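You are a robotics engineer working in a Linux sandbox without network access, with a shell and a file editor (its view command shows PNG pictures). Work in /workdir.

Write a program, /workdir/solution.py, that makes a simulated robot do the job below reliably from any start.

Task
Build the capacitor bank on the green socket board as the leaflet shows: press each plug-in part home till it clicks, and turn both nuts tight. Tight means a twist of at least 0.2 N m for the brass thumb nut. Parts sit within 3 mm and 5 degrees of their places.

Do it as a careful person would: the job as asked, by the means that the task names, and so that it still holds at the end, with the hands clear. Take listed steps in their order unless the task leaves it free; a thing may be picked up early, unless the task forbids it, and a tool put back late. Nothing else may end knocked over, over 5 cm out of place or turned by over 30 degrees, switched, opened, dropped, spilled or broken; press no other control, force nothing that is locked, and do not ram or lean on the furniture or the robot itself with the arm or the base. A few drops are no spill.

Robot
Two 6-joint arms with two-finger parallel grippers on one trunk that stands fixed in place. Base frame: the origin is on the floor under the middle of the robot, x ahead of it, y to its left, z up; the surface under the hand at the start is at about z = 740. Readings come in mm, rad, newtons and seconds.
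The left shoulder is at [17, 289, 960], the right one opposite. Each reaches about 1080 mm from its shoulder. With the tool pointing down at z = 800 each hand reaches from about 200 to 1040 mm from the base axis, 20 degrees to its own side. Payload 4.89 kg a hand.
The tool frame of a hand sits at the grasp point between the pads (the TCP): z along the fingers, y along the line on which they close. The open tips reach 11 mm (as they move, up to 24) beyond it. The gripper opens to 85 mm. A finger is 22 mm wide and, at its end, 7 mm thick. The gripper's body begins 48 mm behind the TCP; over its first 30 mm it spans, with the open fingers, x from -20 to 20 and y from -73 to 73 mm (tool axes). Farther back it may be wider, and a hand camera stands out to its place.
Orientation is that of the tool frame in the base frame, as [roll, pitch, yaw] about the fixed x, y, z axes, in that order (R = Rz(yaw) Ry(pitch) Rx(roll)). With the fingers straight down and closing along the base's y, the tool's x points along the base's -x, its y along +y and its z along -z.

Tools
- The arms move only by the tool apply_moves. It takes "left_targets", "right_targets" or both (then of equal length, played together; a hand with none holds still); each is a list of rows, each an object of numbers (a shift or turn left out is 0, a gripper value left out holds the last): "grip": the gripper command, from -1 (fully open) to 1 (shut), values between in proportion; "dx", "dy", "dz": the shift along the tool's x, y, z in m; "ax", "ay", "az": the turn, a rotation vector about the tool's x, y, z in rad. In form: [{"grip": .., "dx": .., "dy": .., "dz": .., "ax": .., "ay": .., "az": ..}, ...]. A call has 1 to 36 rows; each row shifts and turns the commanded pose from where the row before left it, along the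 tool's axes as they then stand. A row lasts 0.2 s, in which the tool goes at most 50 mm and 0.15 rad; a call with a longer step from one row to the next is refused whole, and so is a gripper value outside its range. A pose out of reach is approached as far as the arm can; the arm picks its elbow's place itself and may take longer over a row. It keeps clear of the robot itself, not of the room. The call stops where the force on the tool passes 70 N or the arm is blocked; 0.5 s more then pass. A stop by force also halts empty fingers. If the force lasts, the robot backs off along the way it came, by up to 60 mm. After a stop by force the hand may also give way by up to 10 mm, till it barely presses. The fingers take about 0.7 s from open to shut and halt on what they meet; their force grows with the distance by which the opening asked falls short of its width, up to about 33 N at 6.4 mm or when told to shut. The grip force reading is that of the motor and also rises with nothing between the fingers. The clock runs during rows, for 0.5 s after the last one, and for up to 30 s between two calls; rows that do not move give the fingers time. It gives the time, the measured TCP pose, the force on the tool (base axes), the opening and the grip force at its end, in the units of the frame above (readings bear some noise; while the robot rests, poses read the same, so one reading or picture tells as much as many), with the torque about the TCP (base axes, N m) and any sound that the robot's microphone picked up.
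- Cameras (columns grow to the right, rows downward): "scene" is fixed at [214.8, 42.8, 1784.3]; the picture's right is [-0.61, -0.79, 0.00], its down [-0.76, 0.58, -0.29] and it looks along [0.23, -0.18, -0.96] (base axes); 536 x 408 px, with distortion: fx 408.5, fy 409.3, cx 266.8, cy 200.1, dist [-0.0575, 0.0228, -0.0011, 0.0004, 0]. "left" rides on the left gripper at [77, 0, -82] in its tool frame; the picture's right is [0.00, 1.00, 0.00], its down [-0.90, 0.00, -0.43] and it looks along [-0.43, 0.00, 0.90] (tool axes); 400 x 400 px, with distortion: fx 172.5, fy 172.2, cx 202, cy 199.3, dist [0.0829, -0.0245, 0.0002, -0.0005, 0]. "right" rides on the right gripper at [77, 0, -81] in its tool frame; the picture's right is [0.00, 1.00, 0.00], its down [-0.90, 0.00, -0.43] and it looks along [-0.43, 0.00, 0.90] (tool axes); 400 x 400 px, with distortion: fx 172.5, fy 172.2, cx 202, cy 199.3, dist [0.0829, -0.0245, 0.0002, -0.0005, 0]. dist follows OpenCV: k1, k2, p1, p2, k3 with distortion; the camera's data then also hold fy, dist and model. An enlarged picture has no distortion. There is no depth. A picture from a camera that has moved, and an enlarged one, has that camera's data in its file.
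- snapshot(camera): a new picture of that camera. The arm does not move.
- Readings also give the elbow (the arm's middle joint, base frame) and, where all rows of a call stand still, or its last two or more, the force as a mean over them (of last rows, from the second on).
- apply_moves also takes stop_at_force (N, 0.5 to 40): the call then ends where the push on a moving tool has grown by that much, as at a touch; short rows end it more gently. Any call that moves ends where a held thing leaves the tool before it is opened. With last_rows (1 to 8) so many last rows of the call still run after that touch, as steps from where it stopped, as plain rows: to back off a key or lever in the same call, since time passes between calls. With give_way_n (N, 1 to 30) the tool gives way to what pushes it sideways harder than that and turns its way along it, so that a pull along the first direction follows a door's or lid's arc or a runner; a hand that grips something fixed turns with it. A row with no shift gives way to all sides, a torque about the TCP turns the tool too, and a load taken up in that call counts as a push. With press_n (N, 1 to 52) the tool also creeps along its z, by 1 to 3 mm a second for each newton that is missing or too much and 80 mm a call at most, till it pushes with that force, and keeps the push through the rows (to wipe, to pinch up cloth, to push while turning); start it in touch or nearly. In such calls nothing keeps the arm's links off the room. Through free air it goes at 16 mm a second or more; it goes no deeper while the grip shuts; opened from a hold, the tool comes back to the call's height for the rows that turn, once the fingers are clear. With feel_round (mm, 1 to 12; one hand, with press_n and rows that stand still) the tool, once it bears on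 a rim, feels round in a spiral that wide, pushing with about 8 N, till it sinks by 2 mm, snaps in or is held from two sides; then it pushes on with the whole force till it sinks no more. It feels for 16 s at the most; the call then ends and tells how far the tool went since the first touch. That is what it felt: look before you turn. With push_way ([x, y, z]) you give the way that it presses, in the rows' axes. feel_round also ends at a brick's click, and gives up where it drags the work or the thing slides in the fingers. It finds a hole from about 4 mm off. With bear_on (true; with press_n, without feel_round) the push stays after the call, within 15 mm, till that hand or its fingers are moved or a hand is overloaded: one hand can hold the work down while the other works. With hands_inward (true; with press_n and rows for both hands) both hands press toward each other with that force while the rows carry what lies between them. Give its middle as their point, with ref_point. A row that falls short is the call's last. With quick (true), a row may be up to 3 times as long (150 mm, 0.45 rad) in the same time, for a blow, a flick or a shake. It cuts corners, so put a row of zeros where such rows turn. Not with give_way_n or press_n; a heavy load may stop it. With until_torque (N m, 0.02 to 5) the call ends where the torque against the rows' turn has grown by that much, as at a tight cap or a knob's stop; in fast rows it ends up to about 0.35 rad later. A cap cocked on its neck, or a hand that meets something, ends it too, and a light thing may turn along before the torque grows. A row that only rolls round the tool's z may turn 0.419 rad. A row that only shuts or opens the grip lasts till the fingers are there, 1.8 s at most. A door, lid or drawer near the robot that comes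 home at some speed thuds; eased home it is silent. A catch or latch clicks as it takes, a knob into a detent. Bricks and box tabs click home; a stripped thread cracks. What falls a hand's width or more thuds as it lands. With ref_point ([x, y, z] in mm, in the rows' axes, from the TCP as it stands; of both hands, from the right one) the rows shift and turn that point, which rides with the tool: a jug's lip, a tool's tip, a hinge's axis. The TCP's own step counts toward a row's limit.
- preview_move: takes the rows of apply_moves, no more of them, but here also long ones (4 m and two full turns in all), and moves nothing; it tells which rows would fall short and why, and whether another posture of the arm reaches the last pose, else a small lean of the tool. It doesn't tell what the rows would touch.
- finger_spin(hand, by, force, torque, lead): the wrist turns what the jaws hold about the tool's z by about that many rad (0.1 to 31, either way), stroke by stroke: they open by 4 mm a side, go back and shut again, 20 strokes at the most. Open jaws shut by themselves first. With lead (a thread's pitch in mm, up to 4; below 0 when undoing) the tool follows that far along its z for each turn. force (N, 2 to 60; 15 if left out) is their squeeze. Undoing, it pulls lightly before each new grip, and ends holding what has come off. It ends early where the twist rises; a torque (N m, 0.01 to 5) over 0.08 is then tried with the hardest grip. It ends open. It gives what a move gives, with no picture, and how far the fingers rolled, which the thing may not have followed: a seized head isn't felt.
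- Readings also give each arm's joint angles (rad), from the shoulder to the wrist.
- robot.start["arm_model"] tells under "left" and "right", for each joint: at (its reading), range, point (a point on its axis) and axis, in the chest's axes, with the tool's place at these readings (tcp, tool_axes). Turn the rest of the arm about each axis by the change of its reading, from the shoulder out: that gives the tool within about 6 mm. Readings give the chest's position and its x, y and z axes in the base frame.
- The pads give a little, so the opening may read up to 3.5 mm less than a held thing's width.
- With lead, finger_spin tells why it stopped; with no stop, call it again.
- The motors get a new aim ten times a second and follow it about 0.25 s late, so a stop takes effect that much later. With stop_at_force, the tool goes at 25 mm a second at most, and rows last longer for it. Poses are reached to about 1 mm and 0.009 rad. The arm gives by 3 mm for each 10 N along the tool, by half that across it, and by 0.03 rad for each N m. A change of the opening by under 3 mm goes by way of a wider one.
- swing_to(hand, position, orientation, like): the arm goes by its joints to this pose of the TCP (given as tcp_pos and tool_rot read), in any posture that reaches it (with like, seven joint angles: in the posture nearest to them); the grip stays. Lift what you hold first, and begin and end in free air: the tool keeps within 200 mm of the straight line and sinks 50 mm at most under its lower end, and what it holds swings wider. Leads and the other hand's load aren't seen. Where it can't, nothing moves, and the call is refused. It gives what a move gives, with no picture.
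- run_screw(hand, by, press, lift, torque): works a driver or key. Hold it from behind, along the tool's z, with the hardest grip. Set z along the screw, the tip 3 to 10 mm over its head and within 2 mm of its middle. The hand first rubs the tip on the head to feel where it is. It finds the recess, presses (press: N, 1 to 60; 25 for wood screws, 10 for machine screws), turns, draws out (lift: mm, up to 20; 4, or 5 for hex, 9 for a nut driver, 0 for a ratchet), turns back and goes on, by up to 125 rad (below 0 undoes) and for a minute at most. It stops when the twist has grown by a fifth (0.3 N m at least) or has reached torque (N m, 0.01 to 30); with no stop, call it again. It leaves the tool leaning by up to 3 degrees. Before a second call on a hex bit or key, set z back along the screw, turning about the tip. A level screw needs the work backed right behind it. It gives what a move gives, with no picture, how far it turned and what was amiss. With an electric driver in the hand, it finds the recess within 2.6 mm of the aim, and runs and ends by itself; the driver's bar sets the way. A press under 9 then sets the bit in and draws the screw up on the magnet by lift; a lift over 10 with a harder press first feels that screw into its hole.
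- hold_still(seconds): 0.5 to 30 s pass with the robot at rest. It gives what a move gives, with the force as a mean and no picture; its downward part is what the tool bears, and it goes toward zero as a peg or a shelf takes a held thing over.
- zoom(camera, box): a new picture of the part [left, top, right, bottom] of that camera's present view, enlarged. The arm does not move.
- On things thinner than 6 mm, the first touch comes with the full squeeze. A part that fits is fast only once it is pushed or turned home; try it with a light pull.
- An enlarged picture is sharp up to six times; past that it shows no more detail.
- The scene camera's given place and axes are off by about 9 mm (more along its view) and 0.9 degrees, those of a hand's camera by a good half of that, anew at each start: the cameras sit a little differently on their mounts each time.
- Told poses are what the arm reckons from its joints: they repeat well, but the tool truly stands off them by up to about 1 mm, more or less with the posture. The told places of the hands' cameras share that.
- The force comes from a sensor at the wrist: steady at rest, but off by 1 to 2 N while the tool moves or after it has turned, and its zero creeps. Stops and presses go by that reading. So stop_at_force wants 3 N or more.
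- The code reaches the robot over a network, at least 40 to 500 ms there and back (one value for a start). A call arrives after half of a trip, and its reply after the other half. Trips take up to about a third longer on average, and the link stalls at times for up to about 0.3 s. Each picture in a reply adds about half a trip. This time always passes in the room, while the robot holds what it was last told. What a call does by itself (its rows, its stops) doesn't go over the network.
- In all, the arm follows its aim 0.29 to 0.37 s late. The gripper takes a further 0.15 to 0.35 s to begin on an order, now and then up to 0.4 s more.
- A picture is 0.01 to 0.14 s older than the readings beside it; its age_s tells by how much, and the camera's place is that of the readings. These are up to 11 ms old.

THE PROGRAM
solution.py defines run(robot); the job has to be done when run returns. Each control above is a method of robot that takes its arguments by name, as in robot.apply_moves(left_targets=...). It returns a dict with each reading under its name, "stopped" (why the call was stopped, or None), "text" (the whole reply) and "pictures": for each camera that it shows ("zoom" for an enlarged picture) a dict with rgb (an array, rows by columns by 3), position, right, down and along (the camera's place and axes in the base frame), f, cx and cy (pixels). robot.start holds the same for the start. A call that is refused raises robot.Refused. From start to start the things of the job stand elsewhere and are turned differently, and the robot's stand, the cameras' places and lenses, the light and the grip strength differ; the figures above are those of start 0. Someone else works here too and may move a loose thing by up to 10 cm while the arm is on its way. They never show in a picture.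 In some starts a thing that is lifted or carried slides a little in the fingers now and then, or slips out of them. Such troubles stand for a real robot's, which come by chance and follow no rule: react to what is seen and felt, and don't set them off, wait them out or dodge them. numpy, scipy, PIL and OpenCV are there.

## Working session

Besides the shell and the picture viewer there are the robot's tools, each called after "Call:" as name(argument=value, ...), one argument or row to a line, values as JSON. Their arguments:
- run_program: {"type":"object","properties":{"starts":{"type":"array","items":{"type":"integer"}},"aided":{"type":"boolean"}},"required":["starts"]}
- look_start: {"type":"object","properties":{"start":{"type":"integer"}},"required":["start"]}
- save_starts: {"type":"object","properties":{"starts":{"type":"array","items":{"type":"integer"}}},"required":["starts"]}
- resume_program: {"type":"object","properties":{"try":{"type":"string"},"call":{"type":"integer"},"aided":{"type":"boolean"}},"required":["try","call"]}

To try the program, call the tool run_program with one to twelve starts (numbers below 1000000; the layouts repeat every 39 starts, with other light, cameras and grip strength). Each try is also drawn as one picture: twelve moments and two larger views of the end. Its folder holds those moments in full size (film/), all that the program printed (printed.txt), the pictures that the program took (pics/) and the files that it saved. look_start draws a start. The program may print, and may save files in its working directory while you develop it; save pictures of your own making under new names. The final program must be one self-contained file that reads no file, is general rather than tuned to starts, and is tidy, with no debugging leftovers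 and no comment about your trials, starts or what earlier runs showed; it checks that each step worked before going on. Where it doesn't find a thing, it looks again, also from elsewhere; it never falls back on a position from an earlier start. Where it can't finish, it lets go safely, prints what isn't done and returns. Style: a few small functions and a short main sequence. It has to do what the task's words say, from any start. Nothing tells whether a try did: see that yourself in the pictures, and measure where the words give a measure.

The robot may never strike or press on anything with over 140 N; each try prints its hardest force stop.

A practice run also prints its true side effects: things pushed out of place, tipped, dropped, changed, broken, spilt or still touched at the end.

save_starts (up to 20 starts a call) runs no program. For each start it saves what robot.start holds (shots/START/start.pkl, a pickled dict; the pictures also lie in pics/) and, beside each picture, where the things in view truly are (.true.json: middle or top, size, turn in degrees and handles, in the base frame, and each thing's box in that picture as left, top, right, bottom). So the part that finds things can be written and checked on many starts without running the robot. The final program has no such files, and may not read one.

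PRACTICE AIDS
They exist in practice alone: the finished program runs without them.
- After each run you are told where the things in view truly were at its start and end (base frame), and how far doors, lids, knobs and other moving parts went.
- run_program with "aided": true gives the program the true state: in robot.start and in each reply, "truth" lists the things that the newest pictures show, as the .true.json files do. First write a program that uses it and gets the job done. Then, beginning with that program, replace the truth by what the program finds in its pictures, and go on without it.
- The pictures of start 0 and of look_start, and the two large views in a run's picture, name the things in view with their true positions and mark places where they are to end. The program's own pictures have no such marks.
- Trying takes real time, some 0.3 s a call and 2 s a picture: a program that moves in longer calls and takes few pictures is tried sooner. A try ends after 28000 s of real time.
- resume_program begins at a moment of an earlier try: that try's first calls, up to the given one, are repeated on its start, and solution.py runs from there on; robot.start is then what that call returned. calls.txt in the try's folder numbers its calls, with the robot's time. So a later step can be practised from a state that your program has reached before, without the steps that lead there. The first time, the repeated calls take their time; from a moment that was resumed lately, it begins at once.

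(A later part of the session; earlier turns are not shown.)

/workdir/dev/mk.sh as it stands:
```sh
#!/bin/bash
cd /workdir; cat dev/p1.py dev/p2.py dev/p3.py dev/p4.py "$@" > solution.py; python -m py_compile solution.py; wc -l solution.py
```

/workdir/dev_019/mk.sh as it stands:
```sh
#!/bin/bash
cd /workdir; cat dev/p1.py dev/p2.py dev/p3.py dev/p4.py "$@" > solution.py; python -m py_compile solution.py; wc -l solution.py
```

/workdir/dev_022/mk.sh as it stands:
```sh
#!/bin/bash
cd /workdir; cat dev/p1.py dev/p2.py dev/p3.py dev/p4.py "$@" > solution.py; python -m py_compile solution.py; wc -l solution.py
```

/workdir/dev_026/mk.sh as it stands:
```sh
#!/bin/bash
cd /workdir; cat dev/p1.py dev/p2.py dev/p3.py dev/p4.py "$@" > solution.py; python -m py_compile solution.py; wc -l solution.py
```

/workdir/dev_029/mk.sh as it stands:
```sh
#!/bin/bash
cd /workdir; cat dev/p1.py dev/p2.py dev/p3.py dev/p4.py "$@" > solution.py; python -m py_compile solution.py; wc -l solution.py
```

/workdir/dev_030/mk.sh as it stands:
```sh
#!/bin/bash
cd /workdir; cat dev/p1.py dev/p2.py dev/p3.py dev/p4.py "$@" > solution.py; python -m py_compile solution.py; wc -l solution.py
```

View /workdir/view/a.png

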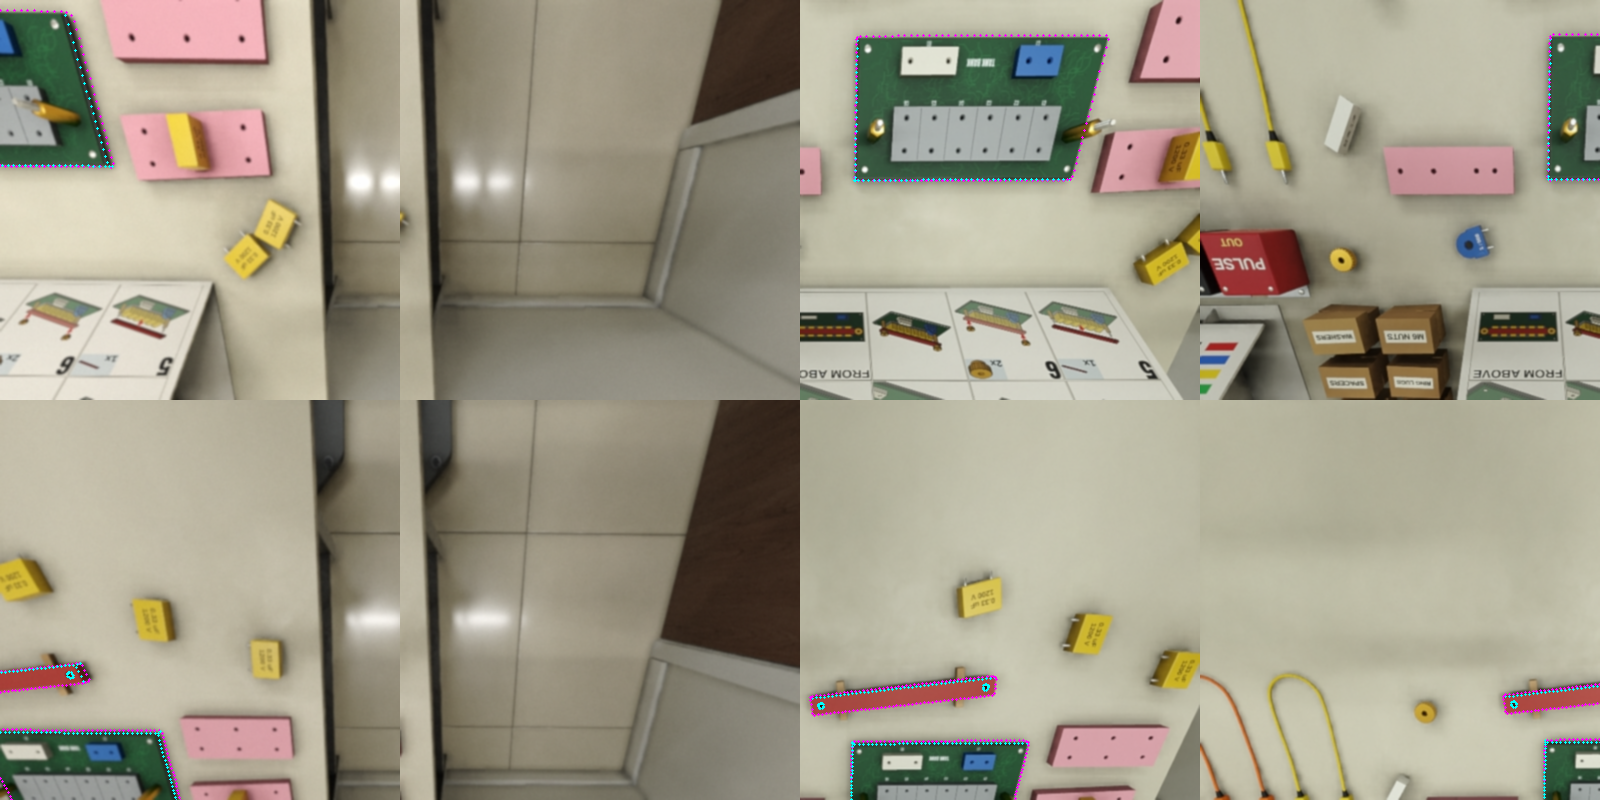

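```bash
cd /workdir && dev/mk.sh && cp solution.py dev/final_032.py && awk 'length>120' solution.py | wc -l; python -m pyflakes solution.py 2>&1 | head
```

```text
1493 solution.py
0
python3.13: No module named pyflakes
```

Call:
run_program(
  starts=[15600,16810,18020,19230,20443,21653,22864,24075,25285,26495,27706,28916],
)

```text
start 15600: the program ran to its end; ended at 1869 s after 671 calls; force stops 0; side effects: none; picture: runs/032_start15600/film.png
truly, at the start (base frame, mm): red clamp bar middle [540.0, -152.0, 755.0], turned -91.0 degrees; yellow tank capacitor middle [657.0, 76.0, 755.0], turned 179.0 degrees; yellow tank capacitor middle [435.0, -42.0, 750.0], turned 115.0 degrees; yellow tank capacitor middle [412.0, 13.0, 750.0], turned 52.0 degrees; yellow tank capacitor middle [487.0, 130.0, 750.0], turned -15.0 degrees; yellow tank capacitor middle [757.0, 137.0, 750.0], turned 178.0 degrees; yellow tank capacitor middle [438.0, 60.0, 750.0], turned 144.0 degrees; blue current sensor middle [784.0, -473.0, 748.0], turned 18.0 degrees; white bleeder resistor middle [512.0, -413.0, 753.0], turned 88.0 degrees; brass thumb nut middle [570.0, -384.0, 749.0], turned -6.0 degrees; brass thumb nut middle [459.0, -151.0, 749.0], turned -72.0 degrees; antistatic pad middle [702.0, -346.0, 747.0], turned -90.0 degrees; antistatic pad middle [595.0, 108.0, 747.0], turned -90.0 degrees; yellow patch plug middle [691.0, -531.0, 747.0], turned -90.0 degrees; bar rest middle [540.0, -152.0, 745.0], turned -91.0 degrees; yellow patch lead middle [577.0, -564.0, 743.0]
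truly, at the end (base frame, mm): red clamp bar middle [668.0, -121.0, 800.0], turned -90.0 degrees; yellow tank capacitor middle [669.0, -50.0, 774.0], turned -90.0 degrees; yellow tank capacitor middle [669.0, -134.0, 774.0], turned -90.0 degrees; yellow tank capacitor middle [669.0, -162.0, 774.0], turned 90.0 degrees; yellow tank capacitor middle [669.0, -106.0, 774.0], turned 90.0 degrees; yellow tank capacitor middle [669.0, -78.0, 774.0], turned -90.0 degrees; yellow tank capacitor middle [669.0, -190.0, 775.0], turned 90.0 degrees; blue current sensor middle [611.0, -68.0, 776.0], turned -90.0 degrees; white bleeder resistor middle [611.0, -172.0, 767.0], turned 90.0 degrees; brass thumb nut middle [669.0, -222.0, 814.0], turned -57.0 degrees; brass thumb nut middle [669.0, -18.0, 814.0], turned -68.0 degrees; yellow patch lead middle [577.0, -564.0, 743.0]; antistatic pad middle [702.0, -346.0, 747.0], turned -90.0 degrees; bar rest middle [540.0, -152.0, 745.0], turned -91.0 degrees; yellow patch plug middle [691.0, -597.0, 747.0], turned -90.0 degrees; orange patch lead middle [577.0, -682.0, 743.0]
Setback: the capacitor needs a better grip.
Setback: the capacitor needs a better grip.
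Setback: the capacitor has slipped.
Setback: the left hand did not get through (stopped in row 9 (left hand): the held thing left the tool; the commanded pose is now the measured one).
Setback: a sensor was hemmed in and had to be drawn clear.
Setback: the sensor needs a better grip.
Setback: the sensor is no longer where it was.
The capacitor bank is built.

start 16810: the program ran to its end; ended at 1146 s after 435 calls; force stops 0; side effects: none; picture: runs/032_start16810/film.png
truly, at the start (base frame, mm): red clamp bar middle [483.0, -78.0, 755.0], turned -81.0 degrees; yellow tank capacitor middle [363.0, 156.0, 750.0], turned 124.0 degrees; yellow tank capacitor middle [440.0, 64.0, 750.0], turned -93.0 degrees; yellow tank capacitor middle [354.0, 87.0, 750.0], turned -23.0 degrees; yellow tank capacitor middle [317.0, 199.0, 750.0], turned -72.0 degrees; yellow tank capacitor middle [732.0, 296.0, 750.0], turned -46.0 degrees; yellow tank capacitor middle [707.0, 142.0, 750.0], turned 165.0 degrees; blue current sensor middle [704.0, 13.0, 748.0], turned -177.0 degrees; white bleeder resistor middle [567.0, -260.0, 753.0], turned 141.0 degrees; brass thumb nut middle [782.0, -192.0, 749.0], turned -72.0 degrees; brass thumb nut middle [762.0, -259.0, 749.0], turned 77.0 degrees; yellow patch plug middle [641.0, -431.0, 747.0], turned -90.0 degrees; antistatic pad middle [652.0, -246.0, 747.0], turned -90.0 degrees; small parts carton middle [825.0, -308.0, 785.0], turned -90.0 degrees; small parts carton middle [825.0, -392.0, 785.0], turned -88.0 degrees; yellow patch plug middle [641.0, -497.0, 747.0], turned -90.0 degrees
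truly, at the end (base frame, mm): red clamp bar middle [619.0, -21.0, 800.0], turned -90.0 degrees; yellow tank capacitor middle [620.0, -34.0, 774.0], turned -90.0 degrees; yellow tank capacitor middle [619.0, -90.0, 774.0], turned -90.0 degrees; yellow tank capacitor middle [620.0, -62.0, 774.0], turned -90.0 degrees; yellow tank capacitor middle [620.0, -6.0, 774.0], turned 90.0 degrees; yellow tank capacitor middle [620.0, 50.0, 774.0], turned 90.0 degrees; yellow tank capacitor middle [619.0, 22.0, 774.0], turned 90.0 degrees; blue current sensor middle [562.0, 32.0, 776.0], turned -90.0 degrees; white bleeder resistor middle [562.0, -71.0, 767.0], turned 90.0 degrees; brass thumb nut middle [620.0, 82.0, 814.0], turned -19.0 degrees; brass thumb nut middle [620.0, -122.0, 814.0], turned 85.0 degrees; yellow patch lead middle [526.0, -464.0, 743.0]; yellow patch plug middle [641.0, -431.0, 747.0], turned -90.0 degrees; orange patch lead middle [527.0, -582.0, 743.0]; yellow patch plug middle [641.0, -497.0, 747.0], turned -90.0 degrees; antistatic pad middle [545.0, 208.0, 747.0], turned -90.0 degrees
The capacitor bank is built.

start 18020: the program ran to its end; ended at 1430 s after 446 calls; force stops 0; side effects: none; picture: runs/032_start18020/film.png
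truly, at the start (base frame, mm): red clamp bar middle [490.0, 27.0, 755.0], turned -95.0 degrees; yellow tank capacitor middle [419.0, 102.0, 750.0], turned 79.0 degrees; yellow tank capacitor middle [736.0, 21.0, 750.0], turned 90.0 degrees; yellow tank capacitor middle [469.0, 175.0, 750.0], turned -90.0 degrees; yellow tank capacitor middle [389.0, 179.0, 750.0], turned -4.0 degrees; yellow tank capacitor middle [372.0, 232.0, 750.0], turned -70.0 degrees; yellow tank capacitor middle [743.0, 344.0, 750.0], turned 4.0 degrees; blue current sensor middle [712.0, 109.0, 748.0], turned -26.0 degrees; white bleeder resistor middle [555.0, -152.0, 753.0], turned 98.0 degrees; brass thumb nut middle [727.0, -228.0, 749.0], turned -42.0 degrees; brass thumb nut middle [707.0, -86.0, 749.0], turned -125.0 degrees; antistatic pad middle [545.0, 258.0, 747.0], turned -90.0 degrees; antistatic pad middle [652.0, 258.0, 747.0], turned -90.0 degrees; antistatic pad middle [652.0, -196.0, 747.0], turned -90.0 degrees; socket board middle [600.0, 30.0, 778.0], turned -90.0 degrees; bar rest middle [490.0, 27.0, 745.0], turned -95.0 degrees
truly, at the end (base frame, mm): red clamp bar middle [618.0, 31.0, 800.0], turned -91.0 degrees; yellow tank capacitor middle [618.0, 44.0, 774.0], turned 90.0 degrees; yellow tank capacitor middle [619.0, 72.0, 774.0], turned 90.0 degrees; yellow tank capacitor middle [619.0, 16.0, 774.0], turned 90.0 degrees; yellow tank capacitor middle [618.0, -12.0, 774.0], turned -90.0 degrees; yellow tank capacitor middle [618.0, -40.0, 774.0], turned -90.0 degrees; yellow tank capacitor middle [619.0, 100.0, 774.0], turned 90.0 degrees; blue current sensor middle [561.0, 82.0, 776.0], turned -90.0 degrees; white bleeder resistor middle [560.0, -22.0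, 767.0], turned 90.0 degrees; brass thumb nut middle [619.0, 132.0, 814.0], turned -78.0 degrees; brass thumb nut middle [618.0, -72.0, 814.0], turned -149.0 degrees; yellow patch lead middle [526.0, -414.0, 743.0]; orange patch lead middle [526.0, -532.0, 743.0]; antistatic pad middle [545.0, 258.0, 747.0], turned -90.0 degrees; yellow patch plug middle [640.0, -381.0, 747.0], turned -90.0 degrees; yellow patch plug middle [640.0, -447.0, 747.0], turned -90.0 degrees
The capacitor bank is built.

start 19230: the program ran to its end; ended at 1137 s after 435 calls; force stops 0; side effects: none; picture: runs/032_start19230/film.png
truly, at the start (base frame, mm): red clamp bar middle [575.0, -97.0, 755.0], turned -102.0 degrees; yellow tank capacitor middle [843.0, 238.0, 750.0], turned -69.0 degrees; yellow tank capacitor middle [473.0, 187.0, 750.0], turned -1.0 degrees; yellow tank capacitor middle [475.0, 56.0, 750.0], turned 96.0 degrees; yellow tank capacitor middle [827.0, 134.0, 750.0], turned 139.0 degrees; yellow tank capacitor middle [588.0, 131.0, 750.0], turned 137.0 degrees; yellow tank capacitor middle [566.0, 292.0, 750.0], turned -96.0 degrees; blue current sensor middle [631.0, -386.0, 748.0], turned 6.0 degrees; white bleeder resistor middle [625.0, -275.0, 753.0], turned -115.0 degrees; brass thumb nut middle [513.0, -273.0, 749.0], turned 60.0 degrees; brass thumb nut middle [835.0, -251.0, 749.0], turned -151.0 degrees; yellow patch plug middle [741.0, -431.0, 747.0], turned -90.0 degrees; antistatic pad middle [645.0, 208.0, 747.0], turned -90.0 degrees; yellow patch lead middle [626.0, -464.0, 743.0]; yellow patch plug middle [741.0, -497.0, 747.0], turned -90.0 degrees; antistatic pad middle [752.0, -246.0, 747.0], turned -90.0 degrees
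truly, at the end (base frame, mm): red clamp bar middle [719.0, -20.0, 800.0], turned -90.0 degrees; yellow tank capacitor middle [720.0, -62.0, 774.0], turned -90.0 degrees; yellow tank capacitor middle [720.0, -90.0, 774.0], turned -90.0 degrees; yellow tank capacitor middle [719.0, -34.0, 774.0], turned -90.0 degrees; yellow tank capacitor middle [720.0, 50.0, 774.0], turned -90.0 degrees; yellow tank capacitor middle [720.0, 22.0, 774.0], turned 90.0 degrees; yellow tank capacitor middle [720.0, -6.0, 774.0], turned 90.0 degrees; blue current sensor middle [661.0, 32.0, 776.0], turned -90.0 degrees; white bleeder resistor middle [661.0, -71.0, 767.0], turned -90.0 degrees; brass thumb nut middle [719.0, 82.0, 814.0], turned 34.0 degrees; brass thumb nut middle [719.0, -122.0, 814.0], turned 170.0 degrees; yellow patch lead middle [626.0, -464.0, 743.0]; orange patch lead middle [627.0, -582.0, 743.0]; antistatic pad middle [645.0, 208.0, 747.0], turned -90.0 degrees; yellow patch plug middle [741.0, -431.0, 747.0], turned -90.0 degrees; yellow patch plug middle [741.0, -497.0, 747.0], turned -90.0 degrees
The capacitor bank is built.

start 20443: the program ran to its end; ended at 1557 s after 528 calls; force stops 0; side effects: none; picture: runs/032_start20443/film.png
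truly, at the start (base frame, mm): red clamp bar middle [591.0, 71.0, 755.0], turned -91.0 degrees; yellow tank capacitor middle [489.0, 134.0, 750.0], turned 146.0 degrees; yellow tank capacitor middle [445.0, 73.0, 750.0], turned 157.0 degrees; yellow tank capacitor middle [833.0, 271.0, 750.0], turned 0.0 degrees; yellow tank capacitor middle [833.0, 318.0, 750.0], turned -178.0 degrees; yellow tank capacitor middle [724.0, 355.0, 767.0], turned -45.0 degrees; yellow tank capacitor middle [827.0, 179.0, 750.0], turned -175.0 degrees; blue current sensor middle [834.0, -79.0, 748.0], turned -140.0 degrees; white bleeder resistor middle [660.0, -105.0, 753.0], turned 112.0 degrees; brass thumb nut middle [825.0, -131.0, 749.0], turned 6.0 degrees; brass thumb nut middle [744.0, -286.0, 749.0], turned 103.0 degrees; yellow patch plug middle [740.0, -331.0, 747.0], turned -90.0 degrees; yellow patch lead middle [626.0, -364.0, 743.0]; yellow patch plug middle [740.0, -397.0, 747.0], turned -90.0 degrees; antistatic pad middle [752.0, -146.0, 747.0], turned -90.0 degrees; antistatic pad middle [645.0, 308.0, 747.0], turned -90.0 degrees
truly, at the end (base frame, mm): red clamp bar middle [718.0, 80.0, 800.0], turned -90.0 degrees; yellow tank capacitor middle [720.0, 66.0, 774.0], turned 90.0 degrees; yellow tank capacitor middle [720.0, 94.0, 774.0], turned 90.0 degrees; yellow tank capacitor middle [719.0, 10.0, 774.0], turned 90.0 degrees; yellow tank capacitor middle [719.0, 38.0, 774.0], turned -90.0 degrees; yellow tank capacitor middle [719.0, 150.0, 774.0], turned -90.0 degrees; yellow tank capacitor middle [720.0, 122.0, 775.0], turned -90.0 degrees; blue current sensor middle [661.0, 132.0, 776.0], turned 90.0 degrees; white bleeder resistor middle [661.0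, 28.0, 767.0], turned 90.0 degrees; brass thumb nut middle [719.0, 182.0, 814.0], turned -20.0 degrees; brass thumb nut middle [719.0, -22.0, 814.0], turned 108.0 degrees; yellow patch lead middle [626.0, -364.0, 743.0]; orange patch lead middle [626.0, -482.0, 743.0]; antistatic pad middle [645.0, 308.0, 747.0], turned -90.0 degrees; yellow patch plug middle [740.0, -397.0, 747.0], turned -90.0 degrees; orange patch plug middle [740.0, -449.0, 747.0], turned -90.0 degrees
Setback: the capacitor is no longer where it was.
Setback: a capacitor was hemmed in and had to be drawn clear.
Setback: the capacitor needs a better grip.
The capacitor bank is built.

start 21653: the program ran to its end; ended at 1201 s after 440 calls; force stops 0; side effects: none; picture: runs/032_start21653/film.png
truly, at the start (base frame, mm): red clamp bar middle [581.0, -89.0, 755.0], turned -90.0 degrees; yellow tank capacitor middle [788.0, 59.0, 750.0], turned 127.0 degrees; yellow tank capacitor middle [646.0, 183.0, 767.0], turned -90.0 degrees; yellow tank capacitor middle [597.0, 76.0, 750.0], turned -165.0 degrees; yellow tank capacitor middle [822.0, 185.0, 750.0], turned -6.0 degrees; yellow tank capacitor middle [849.0, 231.0, 750.0], turned 43.0 degrees; yellow tank capacitor middle [575.0, 123.0, 750.0], turned 156.0 degrees; blue current sensor middle [621.0, -284.0, 748.0], turned -2.0 degrees; white bleeder resistor middle [641.0, -350.0, 753.0], turned 9.0 degrees; brass thumb nut middle [459.0, -156.0, 749.0], turned -2.0 degrees; brass thumb nut middle [690.0, -238.0, 749.0], turned 46.0 degrees; antistatic pad middle [646.0, 183.0, 747.0], turned -90.0 degrees; antistatic pad middle [752.0, 158.0, 747.0], turned -90.0 degrees; yellow patch plug middle [740.0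, -481.0, 747.0], turned -90.0 degrees; antistatic pad middle [752.0, -296.0, 747.0], turned -90.0 degrees; yellow patch lead middle [626.0, -514.0, 743.0]
truly, at the end (base frame, mm): red clamp bar middle [719.0, -71.0, 800.0], turned -90.0 degrees; yellow tank capacitor middle [720.0, -28.0, 774.0], turned -90.0 degrees; yellow tank capacitor middle [720.0, 0.0, 774.0], turned -90.0 degrees; yellow tank capacitor middle [720.0, -112.0, 774.0], turned 90.0 degrees; yellow tank capacitor middle [720.0, -84.0, 775.0], turned -90.0 degrees; yellow tank capacitor middle [720.0, -56.0, 774.0], turned -90.0 degrees; yellow tank capacitor middle [719.0, -140.0, 774.0], turned 90.0 degrees; blue current sensor middle [662.0, -18.0, 776.0], turned -90.0 degrees; white bleeder resistor middle [662.0, -122.0, 767.0], turned 90.0 degrees; brass thumb nut middle [719.0, -172.0, 814.0], turned -40.0 degrees; brass thumb nut middle [720.0, 32.0, 814.0], turned -7.0 degrees; yellow patch lead middle [626.0, -514.0, 743.0]; antistatic pad middle [646.0, 183.0, 747.0], turned -90.0 degrees; orange patch lead middle [626.0, -632.0, 743.0]; yellow patch plug middle [740.0, -481.0, 747.0], turned -90.0 degrees; antistatic pad middle [752.0, -296.0, 747.0], turned -90.0 degrees
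Setback: the left hand touched something on its way to the capacitor.
The capacitor bank is built.

start 22864: the program ran to its end; ended at 1216 s after 434 calls; force stops 0; side effects: none; picture: runs/032_start22864/film.png
truly, at the start (base frame, mm): red clamp bar middle [491.0, -21.0, 755.0], turned -90.0 degrees; yellow tank capacitor middle [369.0, 188.0, 750.0], turned 55.0 degrees; yellow tank capacitor middle [378.0, 62.0, 750.0], turned -131.0 degrees; yellow tank capacitor middle [771.0, 222.0, 750.0], turned -79.0 degrees; yellow tank capacitor middle [595.0, 233.0, 750.0], turned -8.0 degrees; yellow tank capacitor middle [689.0, -28.0, 750.0], turned -4.0 degrees; yellow tank capacitor middle [442.0, 225.0, 750.0], turned 33.0 degrees; blue current sensor middle [566.0, -305.0, 748.0], turned 147.0 degrees; white bleeder resistor middle [509.0, -201.0, 753.0], turned 45.0 degrees; brass thumb nut middle [412.0, -206.0, 749.0], turned -53.0 degrees; brass thumb nut middle [385.0, -148.0, 749.0], turned -53.0 degrees; antistatic pad middle [652.0, -246.0, 747.0], turned -90.0 degrees; antistatic pad middle [532.0, 208.0, 747.0], turned -91.0 degrees; antistatic pad middle [654.0, 211.0, 747.0], turned -88.0 degrees; small parts carton middle [825.0, -308.0, 785.0], turned -90.0 degrees; yellow patch plug middle [640.0, -431.0, 747.0], turned -90.0 degrees
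truly, at the end (base frame, mm): red clamp bar middle [619.0, -21.0, 800.0], turned -90.0 degrees; yellow tank capacitor middle [619.0, -6.0, 774.0], turned -90.0 degrees; yellow tank capacitor middle [620.0, -90.0, 775.0], turned 90.0 degrees; yellow tank capacitor middle [619.0, 50.0, 774.0], turned 90.0 degrees; yellow tank capacitor middle [619.0, -62.0, 774.0], turned -90.0 degrees; yellow tank capacitor middle [619.0, -34.0, 774.0], turned -90.0 degrees; yellow tank capacitor middle [619.0, 22.0, 774.0], turned 90.0 degrees; blue current sensor middle [561.0, 32.0, 776.0], turned 90.0 degrees; white bleeder resistor middle [561.0, -72.0, 767.0], turned 90.0 degrees; brass thumb nut middle [619.0, 82.0, 814.0], turned -48.0 degrees; brass thumb nut middle [619.0, -122.0, 814.0], turned -90.0 degrees; yellow patch lead middle [526.0, -464.0, 743.0]; yellow patch plug middle [640.0, -431.0, 747.0], turned -90.0 degrees; orange patch lead middle [526.0, -582.0, 743.0]; antistatic pad middle [532.0, 208.0, 747.0], turned -91.0 degrees; yellow patch plug middle [640.0, -497.0, 747.0], turned -90.0 degrees
The capacitor bank is built.

start 24075: the program ran to its end; ended at 1271 s after 464 calls; force stops 0; side effects: none; picture: runs/032_start24075/film.png
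truly, at the start (base frame, mm): red clamp bar middle [517.0, -78.0, 755.0], turned -98.0 degrees; yellow tank capacitor middle [394.0, 128.0, 750.0], turned 128.0 degrees; yellow tank capacitor middle [512.0, 212.0, 750.0], turned 33.0 degrees; yellow tank capacitor middle [647.0, 88.0, 750.0], turned -79.0 degrees; yellow tank capacitor middle [773.0, -99.0, 750.0], turned -8.0 degrees; yellow tank capacitor middle [773.0, 89.0, 750.0], turned 59.0 degrees; yellow tank capacitor middle [744.0, 231.0, 750.0], turned -179.0 degrees; blue current sensor middle [633.0, -297.0, 748.0], turned -123.0 degrees; white bleeder resistor middle [534.0, -251.0, 753.0], turned -140.0 degrees; brass thumb nut middle [430.0, -129.0, 749.0], turned -8.0 degrees; brass thumb nut middle [767.0, -167.0, 749.0], turned 78.0 degrees; antistatic pad middle [702.0, -296.0, 747.0], turned -90.0 degrees; small parts carton middle [875.0, -358.0, 785.0], turned -90.0 degrees; small parts carton middle [875.0, -358.0, 755.0], turned -88.0 degrees; socket board middle [650.0, -70.0, 778.0], turned -90.0 degrees; small parts carton middle [875.0, -442.0, 785.0], turned -88.0 degrees
truly, at the end (base frame, mm): red clamp bar middle [668.0, -70.0, 800.0], turned -89.0 degrees; yellow tank capacitor middle [668.0, -27.0, 774.0], turned -89.0 degrees; yellow tank capacitor middle [669.0, -111.0, 774.0], turned -89.0 degrees; yellow tank capacitor middle [668.0, -83.0, 775.0], turned -89.0 degrees; yellow tank capacitor middle [667.0, 1.0, 774.0], turned 91.0 degrees; yellow tank capacitor middle [668.0, -55.0, 774.0], turned -89.0 degrees; yellow tank capacitor middle [669.0, -139.0, 774.0], turned 91.0 degrees; blue current sensor middle [610.0, -18.0, 776.0], turned -89.0 degrees; white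 bleeder resistor middle [611.0, -122.0, 767.0], turned -89.0 degrees; brass thumb nut middle [667.0, 33.0, 814.0], turned -35.0 degrees; brass thumb nut middle [669.0, -171.0, 814.0], turned 57.0 degrees; yellow patch lead middle [576.0, -514.0, 743.0]; orange patch lead middle [576.0, -632.0, 743.0]; antistatic pad middle [702.0, -296.0, 747.0], turned -90.0 degrees; antistatic pad middle [595.0, 158.0, 747.0], turned -90.0 degrees; yellow patch plug middle [690.0, -547.0, 747.0], turned -90.0 degrees
Setback: the capacitor needs a better grip.
The capacitor bank is built.

start 25285: the program ran to its end; ended at 1203 s after 459 calls; force stops 0; side effects: none; picture: runs/032_start25285/film.png
truly, at the start (base frame, mm): red clamp bar middle [431.0, 53.0, 755.0], turned -69.0 degrees; yellow tank capacitor middle [444.0, 246.0, 750.0], turned 33.0 degrees; yellow tank capacitor middle [545.0, 258.0, 767.0], turned -90.0 degrees; yellow tank capacitor middle [601.0, 346.0, 750.0], turned 165.0 degrees; yellow tank capacitor middle [716.0, 267.0, 750.0], turned 162.0 degrees; yellow tank capacitor middle [445.0, 300.0, 750.0], turned -81.0 degrees; yellow tank capacitor middle [731.0, 353.0, 750.0], turned -146.0 degrees; blue current sensor middle [573.0, -283.0, 748.0], turned 142.0 degrees; white bleeder resistor middle [808.0, -189.0, 753.0], turned -180.0 degrees; brass thumb nut middle [498.0, -142.0, 749.0], turned 52.0 degrees; brass thumb nut middle [419.0, -202.0, 749.0], turned 51.0 degrees; antistatic pad middle [652.0, -196.0, 747.0], turned -90.0 degrees; socket board middle [600.0, 30.0, 778.0], turned -90.0 degrees; small parts carton middle [825.0, -258.0, 785.0], turned -90.0 degrees; leaflet middle [866.0, 50.0, 873.0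], turned -93.0 degrees; small parts carton middle [825.0, -258.0, 755.0], turned -88.0 degrees
truly, at the end (base frame, mm): red clamp bar middle [618.0, 31.0, 800.0], turned -90.0 degrees; yellow tank capacitor middle [619.0, -12.0, 774.0], turned 90.0 degrees; yellow tank capacitor middle [619.0, 44.0, 774.0], turned -90.0 degrees; yellow tank capacitor middle [619.0, 16.0, 774.0], turned -90.0 degrees; yellow tank capacitor middle [619.0, 72.0, 774.0], turned 90.0 degrees; yellow tank capacitor middle [619.0, -40.0, 774.0], turned 90.0 degrees; yellow tank capacitor middle [619.0, 100.0, 774.0], turned -90.0 degrees; blue current sensor middle [561.0, 82.0, 776.0], turned -90.0 degrees; white bleeder resistor middle [561.0, -22.0, 767.0], turned 90.0 degrees; brass thumb nut middle [619.0, -72.0, 814.0], turned 40.0 degrees; brass thumb nut middle [619.0, 132.0, 814.0], turned 41.0 degrees; yellow patch lead middle [526.0, -414.0, 743.0]; orange patch lead middle [526.0, -532.0, 743.0]; antistatic pad middle [545.0, 258.0, 747.0], turned -90.0 degrees; yellow patch plug middle [640.0, -381.0, 747.0], turned -90.0 degrees; yellow patch plug middle [640.0, -447.0, 747.0], turned -90.0 degrees
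Setback: the thumb nut is no longer where it was.
The capacitor bank is built.

start 26495: the program ran to its end; ended at 1385 s after 489 calls; force stops 0; side effects: none; picture: runs/032_start26495/film.png
truly, at the start (base frame, mm): red clamp bar middle [538.0, -58.0, 755.0], turned -93.0 degrees; yellow tank capacitor middle [375.0, 55.0, 750.0], turned -112.0 degrees; yellow tank capacitor middle [590.0, 159.0, 767.0], turned -92.0 degrees; yellow tank capacitor middle [456.0, 108.0, 750.0], turned -158.0 degrees; yellow tank capacitor middle [754.0, -48.0, 750.0], turned -88.0 degrees; yellow tank capacitor middle [634.0, 145.0, 755.0], turned -2.0 degrees; yellow tank capacitor middle [671.0, 225.0, 750.0], turned -12.0 degrees; blue current sensor middle [615.0, -422.0, 748.0], turned -180.0 degrees; white bleeder resistor middle [539.0, -230.0, 753.0], turned -68.0 degrees; brass thumb nut middle [594.0, -246.0, 749.0], turned -52.0 degrees; brass thumb nut middle [768.0, -175.0, 749.0], turned -27.0 degrees; antistatic pad middle [702.0, -296.0, 747.0], turned -90.0 degrees; antistatic pad middle [591.0, 159.0, 747.0], turned -91.0 degrees; yellow patch plug middle [691.0, -481.0, 747.0], turned -90.0 degrees; small parts carton middle [875.0, -358.0, 785.0], turned -90.0 degrees; yellow patch lead middle [576.0, -514.0, 743.0]
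truly, at the end (base frame, mm): red clamp bar middle [669.0, -70.0, 800.0], turned -90.0 degrees; yellow tank capacitor middle [669.0, -28.0, 774.0], turned -90.0 degrees; yellow tank capacitor middle [669.0, -112.0, 774.0], turned -90.0 degrees; yellow tank capacitor middle [669.0, 0.0, 774.0], turned -90.0 degrees; yellow tank capacitor middle [668.0, -84.0, 774.0], turned 90.0 degrees; yellow tank capacitor middle [669.0, -140.0, 774.0], turned 90.0 degrees; yellow tank capacitor middle [669.0, -56.0, 774.0], turned -90.0 degrees; blue current sensor middle [611.0, -18.0, 776.0], turned 90.0 degrees; white bleeder resistor middle [611.0, -122.0, 767.0], turned -90.0 degrees; brass thumb nut middle [668.0, 32.0, 814.0], turned -103.0 degrees; brass thumb nut middle [669.0, -172.0, 814.0], turned -19.0 degrees; yellow patch lead middle [576.0, -514.0, 743.0]; yellow patch plug middle [691.0, -481.0, 747.0], turned -90.0 degrees; orange patch lead middle [577.0, -632.0, 743.0]; antistatic pad middle [702.0, -296.0, 747.0], turned -90.0 degrees; antistatic pad middle [591.0, 159.0, 747.0], turned -91.0 degrees
Setback: the capacitor is no longer where it was.
Setback: the capacitor needs a better grip.
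The capacitor bank is built.

start 27706: the program ran to its end; ended at 1414 s after 438 calls; force stops 0; side effects: none; picture: runs/032_start27706/film.png
truly, at the start (base frame, mm): red clamp bar middle [462.0, -19.0, 755.0], turned -88.0 degrees; yellow tank capacitor middle [369.0, 183.0, 750.0], turned -36.0 degrees; yellow tank capacitor middle [428.0, 151.0, 750.0], turned -160.0 degrees; yellow tank capacitor middle [352.0, -33.0, 750.0], turned 122.0 degrees; yellow tank capacitor middle [699.0, 189.0, 750.0], turned -139.0 degrees; yellow tank capacitor middle [706.0, 65.0, 750.0], turned 39.0 degrees; yellow tank capacitor middle [813.0, 278.0, 750.0], turned 122.0 degrees; blue current sensor middle [715.0, -64.0, 748.0], turned -141.0 degrees; white bleeder resistor middle [334.0, -133.0, 753.0], turned -70.0 degrees; brass thumb nut middle [378.0, -279.0, 749.0], turned -8.0 degrees; brass thumb nut middle [578.0, -248.0, 749.0], turned -144.0 degrees; antistatic pad middle [652.0, -246.0, 747.0], turned -90.0 degrees; antistatic pad middle [545.0, 208.0, 747.0], turned -90.0 degrees; antistatic pad middle [641.0, 190.0, 747.0], turned -93.0 degrees; socket board middle [600.0, -20.0, 778.0], turned -90.0 degrees; bar rest middle [462.0, -19.0, 745.0], turned -88.0 degrees
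truly, at the end (base frame, mm): red clamp bar middle [619.0, -21.0, 800.0], turned -90.0 degrees; yellow tank capacitor middle [619.0, -62.0, 774.0], turned 90.0 degrees; yellow tank capacitor middle [619.0, -90.0, 774.0], turned 90.0 degrees; yellow tank capacitor middle [620.0, -34.0, 774.0], turned -90.0 degrees; yellow tank capacitor middle [619.0, -6.0, 774.0], turned -90.0 degrees; yellow tank capacitor middle [620.0, 22.0, 774.0], turned 90.0 degrees; yellow tank capacitor middle [619.0, 50.0, 774.0], turned -90.0 degrees; blue current sensor middle [562.0, 32.0, 776.0], turned 90.0 degrees; white bleeder resistor middle [561.0, -72.0, 767.0], turned -90.0 degrees; brass thumb nut middle [620.0, 82.0, 814.0], turned -16.0 degrees; brass thumb nut middle [619.0, -122.0, 814.0], turned 162.0 degrees; yellow patch lead middle [526.0, -464.0, 743.0]; yellow patch plug middle [640.0, -431.0, 747.0], turned -90.0 degrees; orange patch lead middle [526.0, -582.0, 743.0]; antistatic pad middle [545.0, 208.0, 747.0], turned -90.0 degrees; yellow patch plug middle [640.0, -497.0, 747.0], turned -90.0 degrees
The capacitor bank is built.

start 28916: the program ran to its end; ended at 1514 s after 482 calls; force stops 0; side effects: none; picture: runs/032_start28916/film.png
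truly, at the start (base frame, mm): red clamp bar middle [493.0, -84.0, 755.0], turned -94.0 degrees; yellow tank capacitor middle [395.0, 70.0, 750.0], turned 88.0 degrees; yellow tank capacitor middle [378.0, 146.0, 750.0], turned 89.0 degrees; yellow tank capacitor middle [742.0, 132.0, 750.0], turned 171.0 degrees; yellow tank capacitor middle [698.0, 240.0, 750.0], turned -58.0 degrees; yellow tank capacitor middle [426.0, 125.0, 750.0], turned 21.0 degrees; yellow tank capacitor middle [623.0, 239.0, 754.0], turned -87.0 degrees; blue current sensor middle [722.0, -116.0, 748.0], turned 148.0 degrees; white bleeder resistor middle [426.0, -172.0, 753.0], turned 2.0 degrees; brass thumb nut middle [471.0, -384.0, 749.0], turned 9.0 degrees; brass thumb nut middle [416.0, -15.0, 749.0], turned 121.0 degrees; small parts carton middle [825.0, -358.0, 785.0], turned -90.0 degrees; antistatic pad middle [652.0, -296.0, 747.0], turned -90.0 degrees; small parts carton middle [825.0, -358.0, 755.0], turned -88.0 degrees; small parts carton middle [825.0, -442.0, 785.0], turned -88.0 degrees; small parts carton middle [887.0, -358.0, 785.0], turned -93.0 degrees
truly, at the end (base frame, mm): red clamp bar middle [618.0, -70.0, 800.0], turned -89.0 degrees; yellow tank capacitor middle [619.0, -83.0, 774.0], turned -89.0 degrees; yellow tank capacitor middle [619.0, -111.0, 774.0], turned -89.0 degrees; yellow tank capacitor middle [618.0, -27.0, 774.0], turned 91.0 degrees; yellow tank capacitor middle [618.0, 1.0, 774.0], turned 91.0 degrees; yellow tank capacitor middle [619.0, -139.0, 774.0], turned 91.0 degrees; yellow tank capacitor middle [619.0, -55.0, 774.0], turned -89.0 degrees; blue current sensor middle [560.0, -18.0, 776.0], turned 91.0 degrees; white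 bleeder resistor middle [561.0, -122.0, 767.0], turned 91.0 degrees; brass thumb nut middle [618.0, 33.0, 814.0], turned -46.0 degrees; brass thumb nut middle [620.0, -171.0, 814.0], turned 127.0 degrees; yellow patch lead middle [526.0, -514.0, 743.0]; yellow patch plug middle [641.0, -481.0, 747.0], turned -90.0 degrees; antistatic pad middle [652.0, -296.0, 747.0], turned -90.0 degrees; yellow patch plug middle [641.0, -547.0, 747.0], turned -90.0 degrees; orange patch lead middle [527.0, -632.0, 743.0]
Setback: the capacitor is no longer where it was.
The capacitor bank is built.
```

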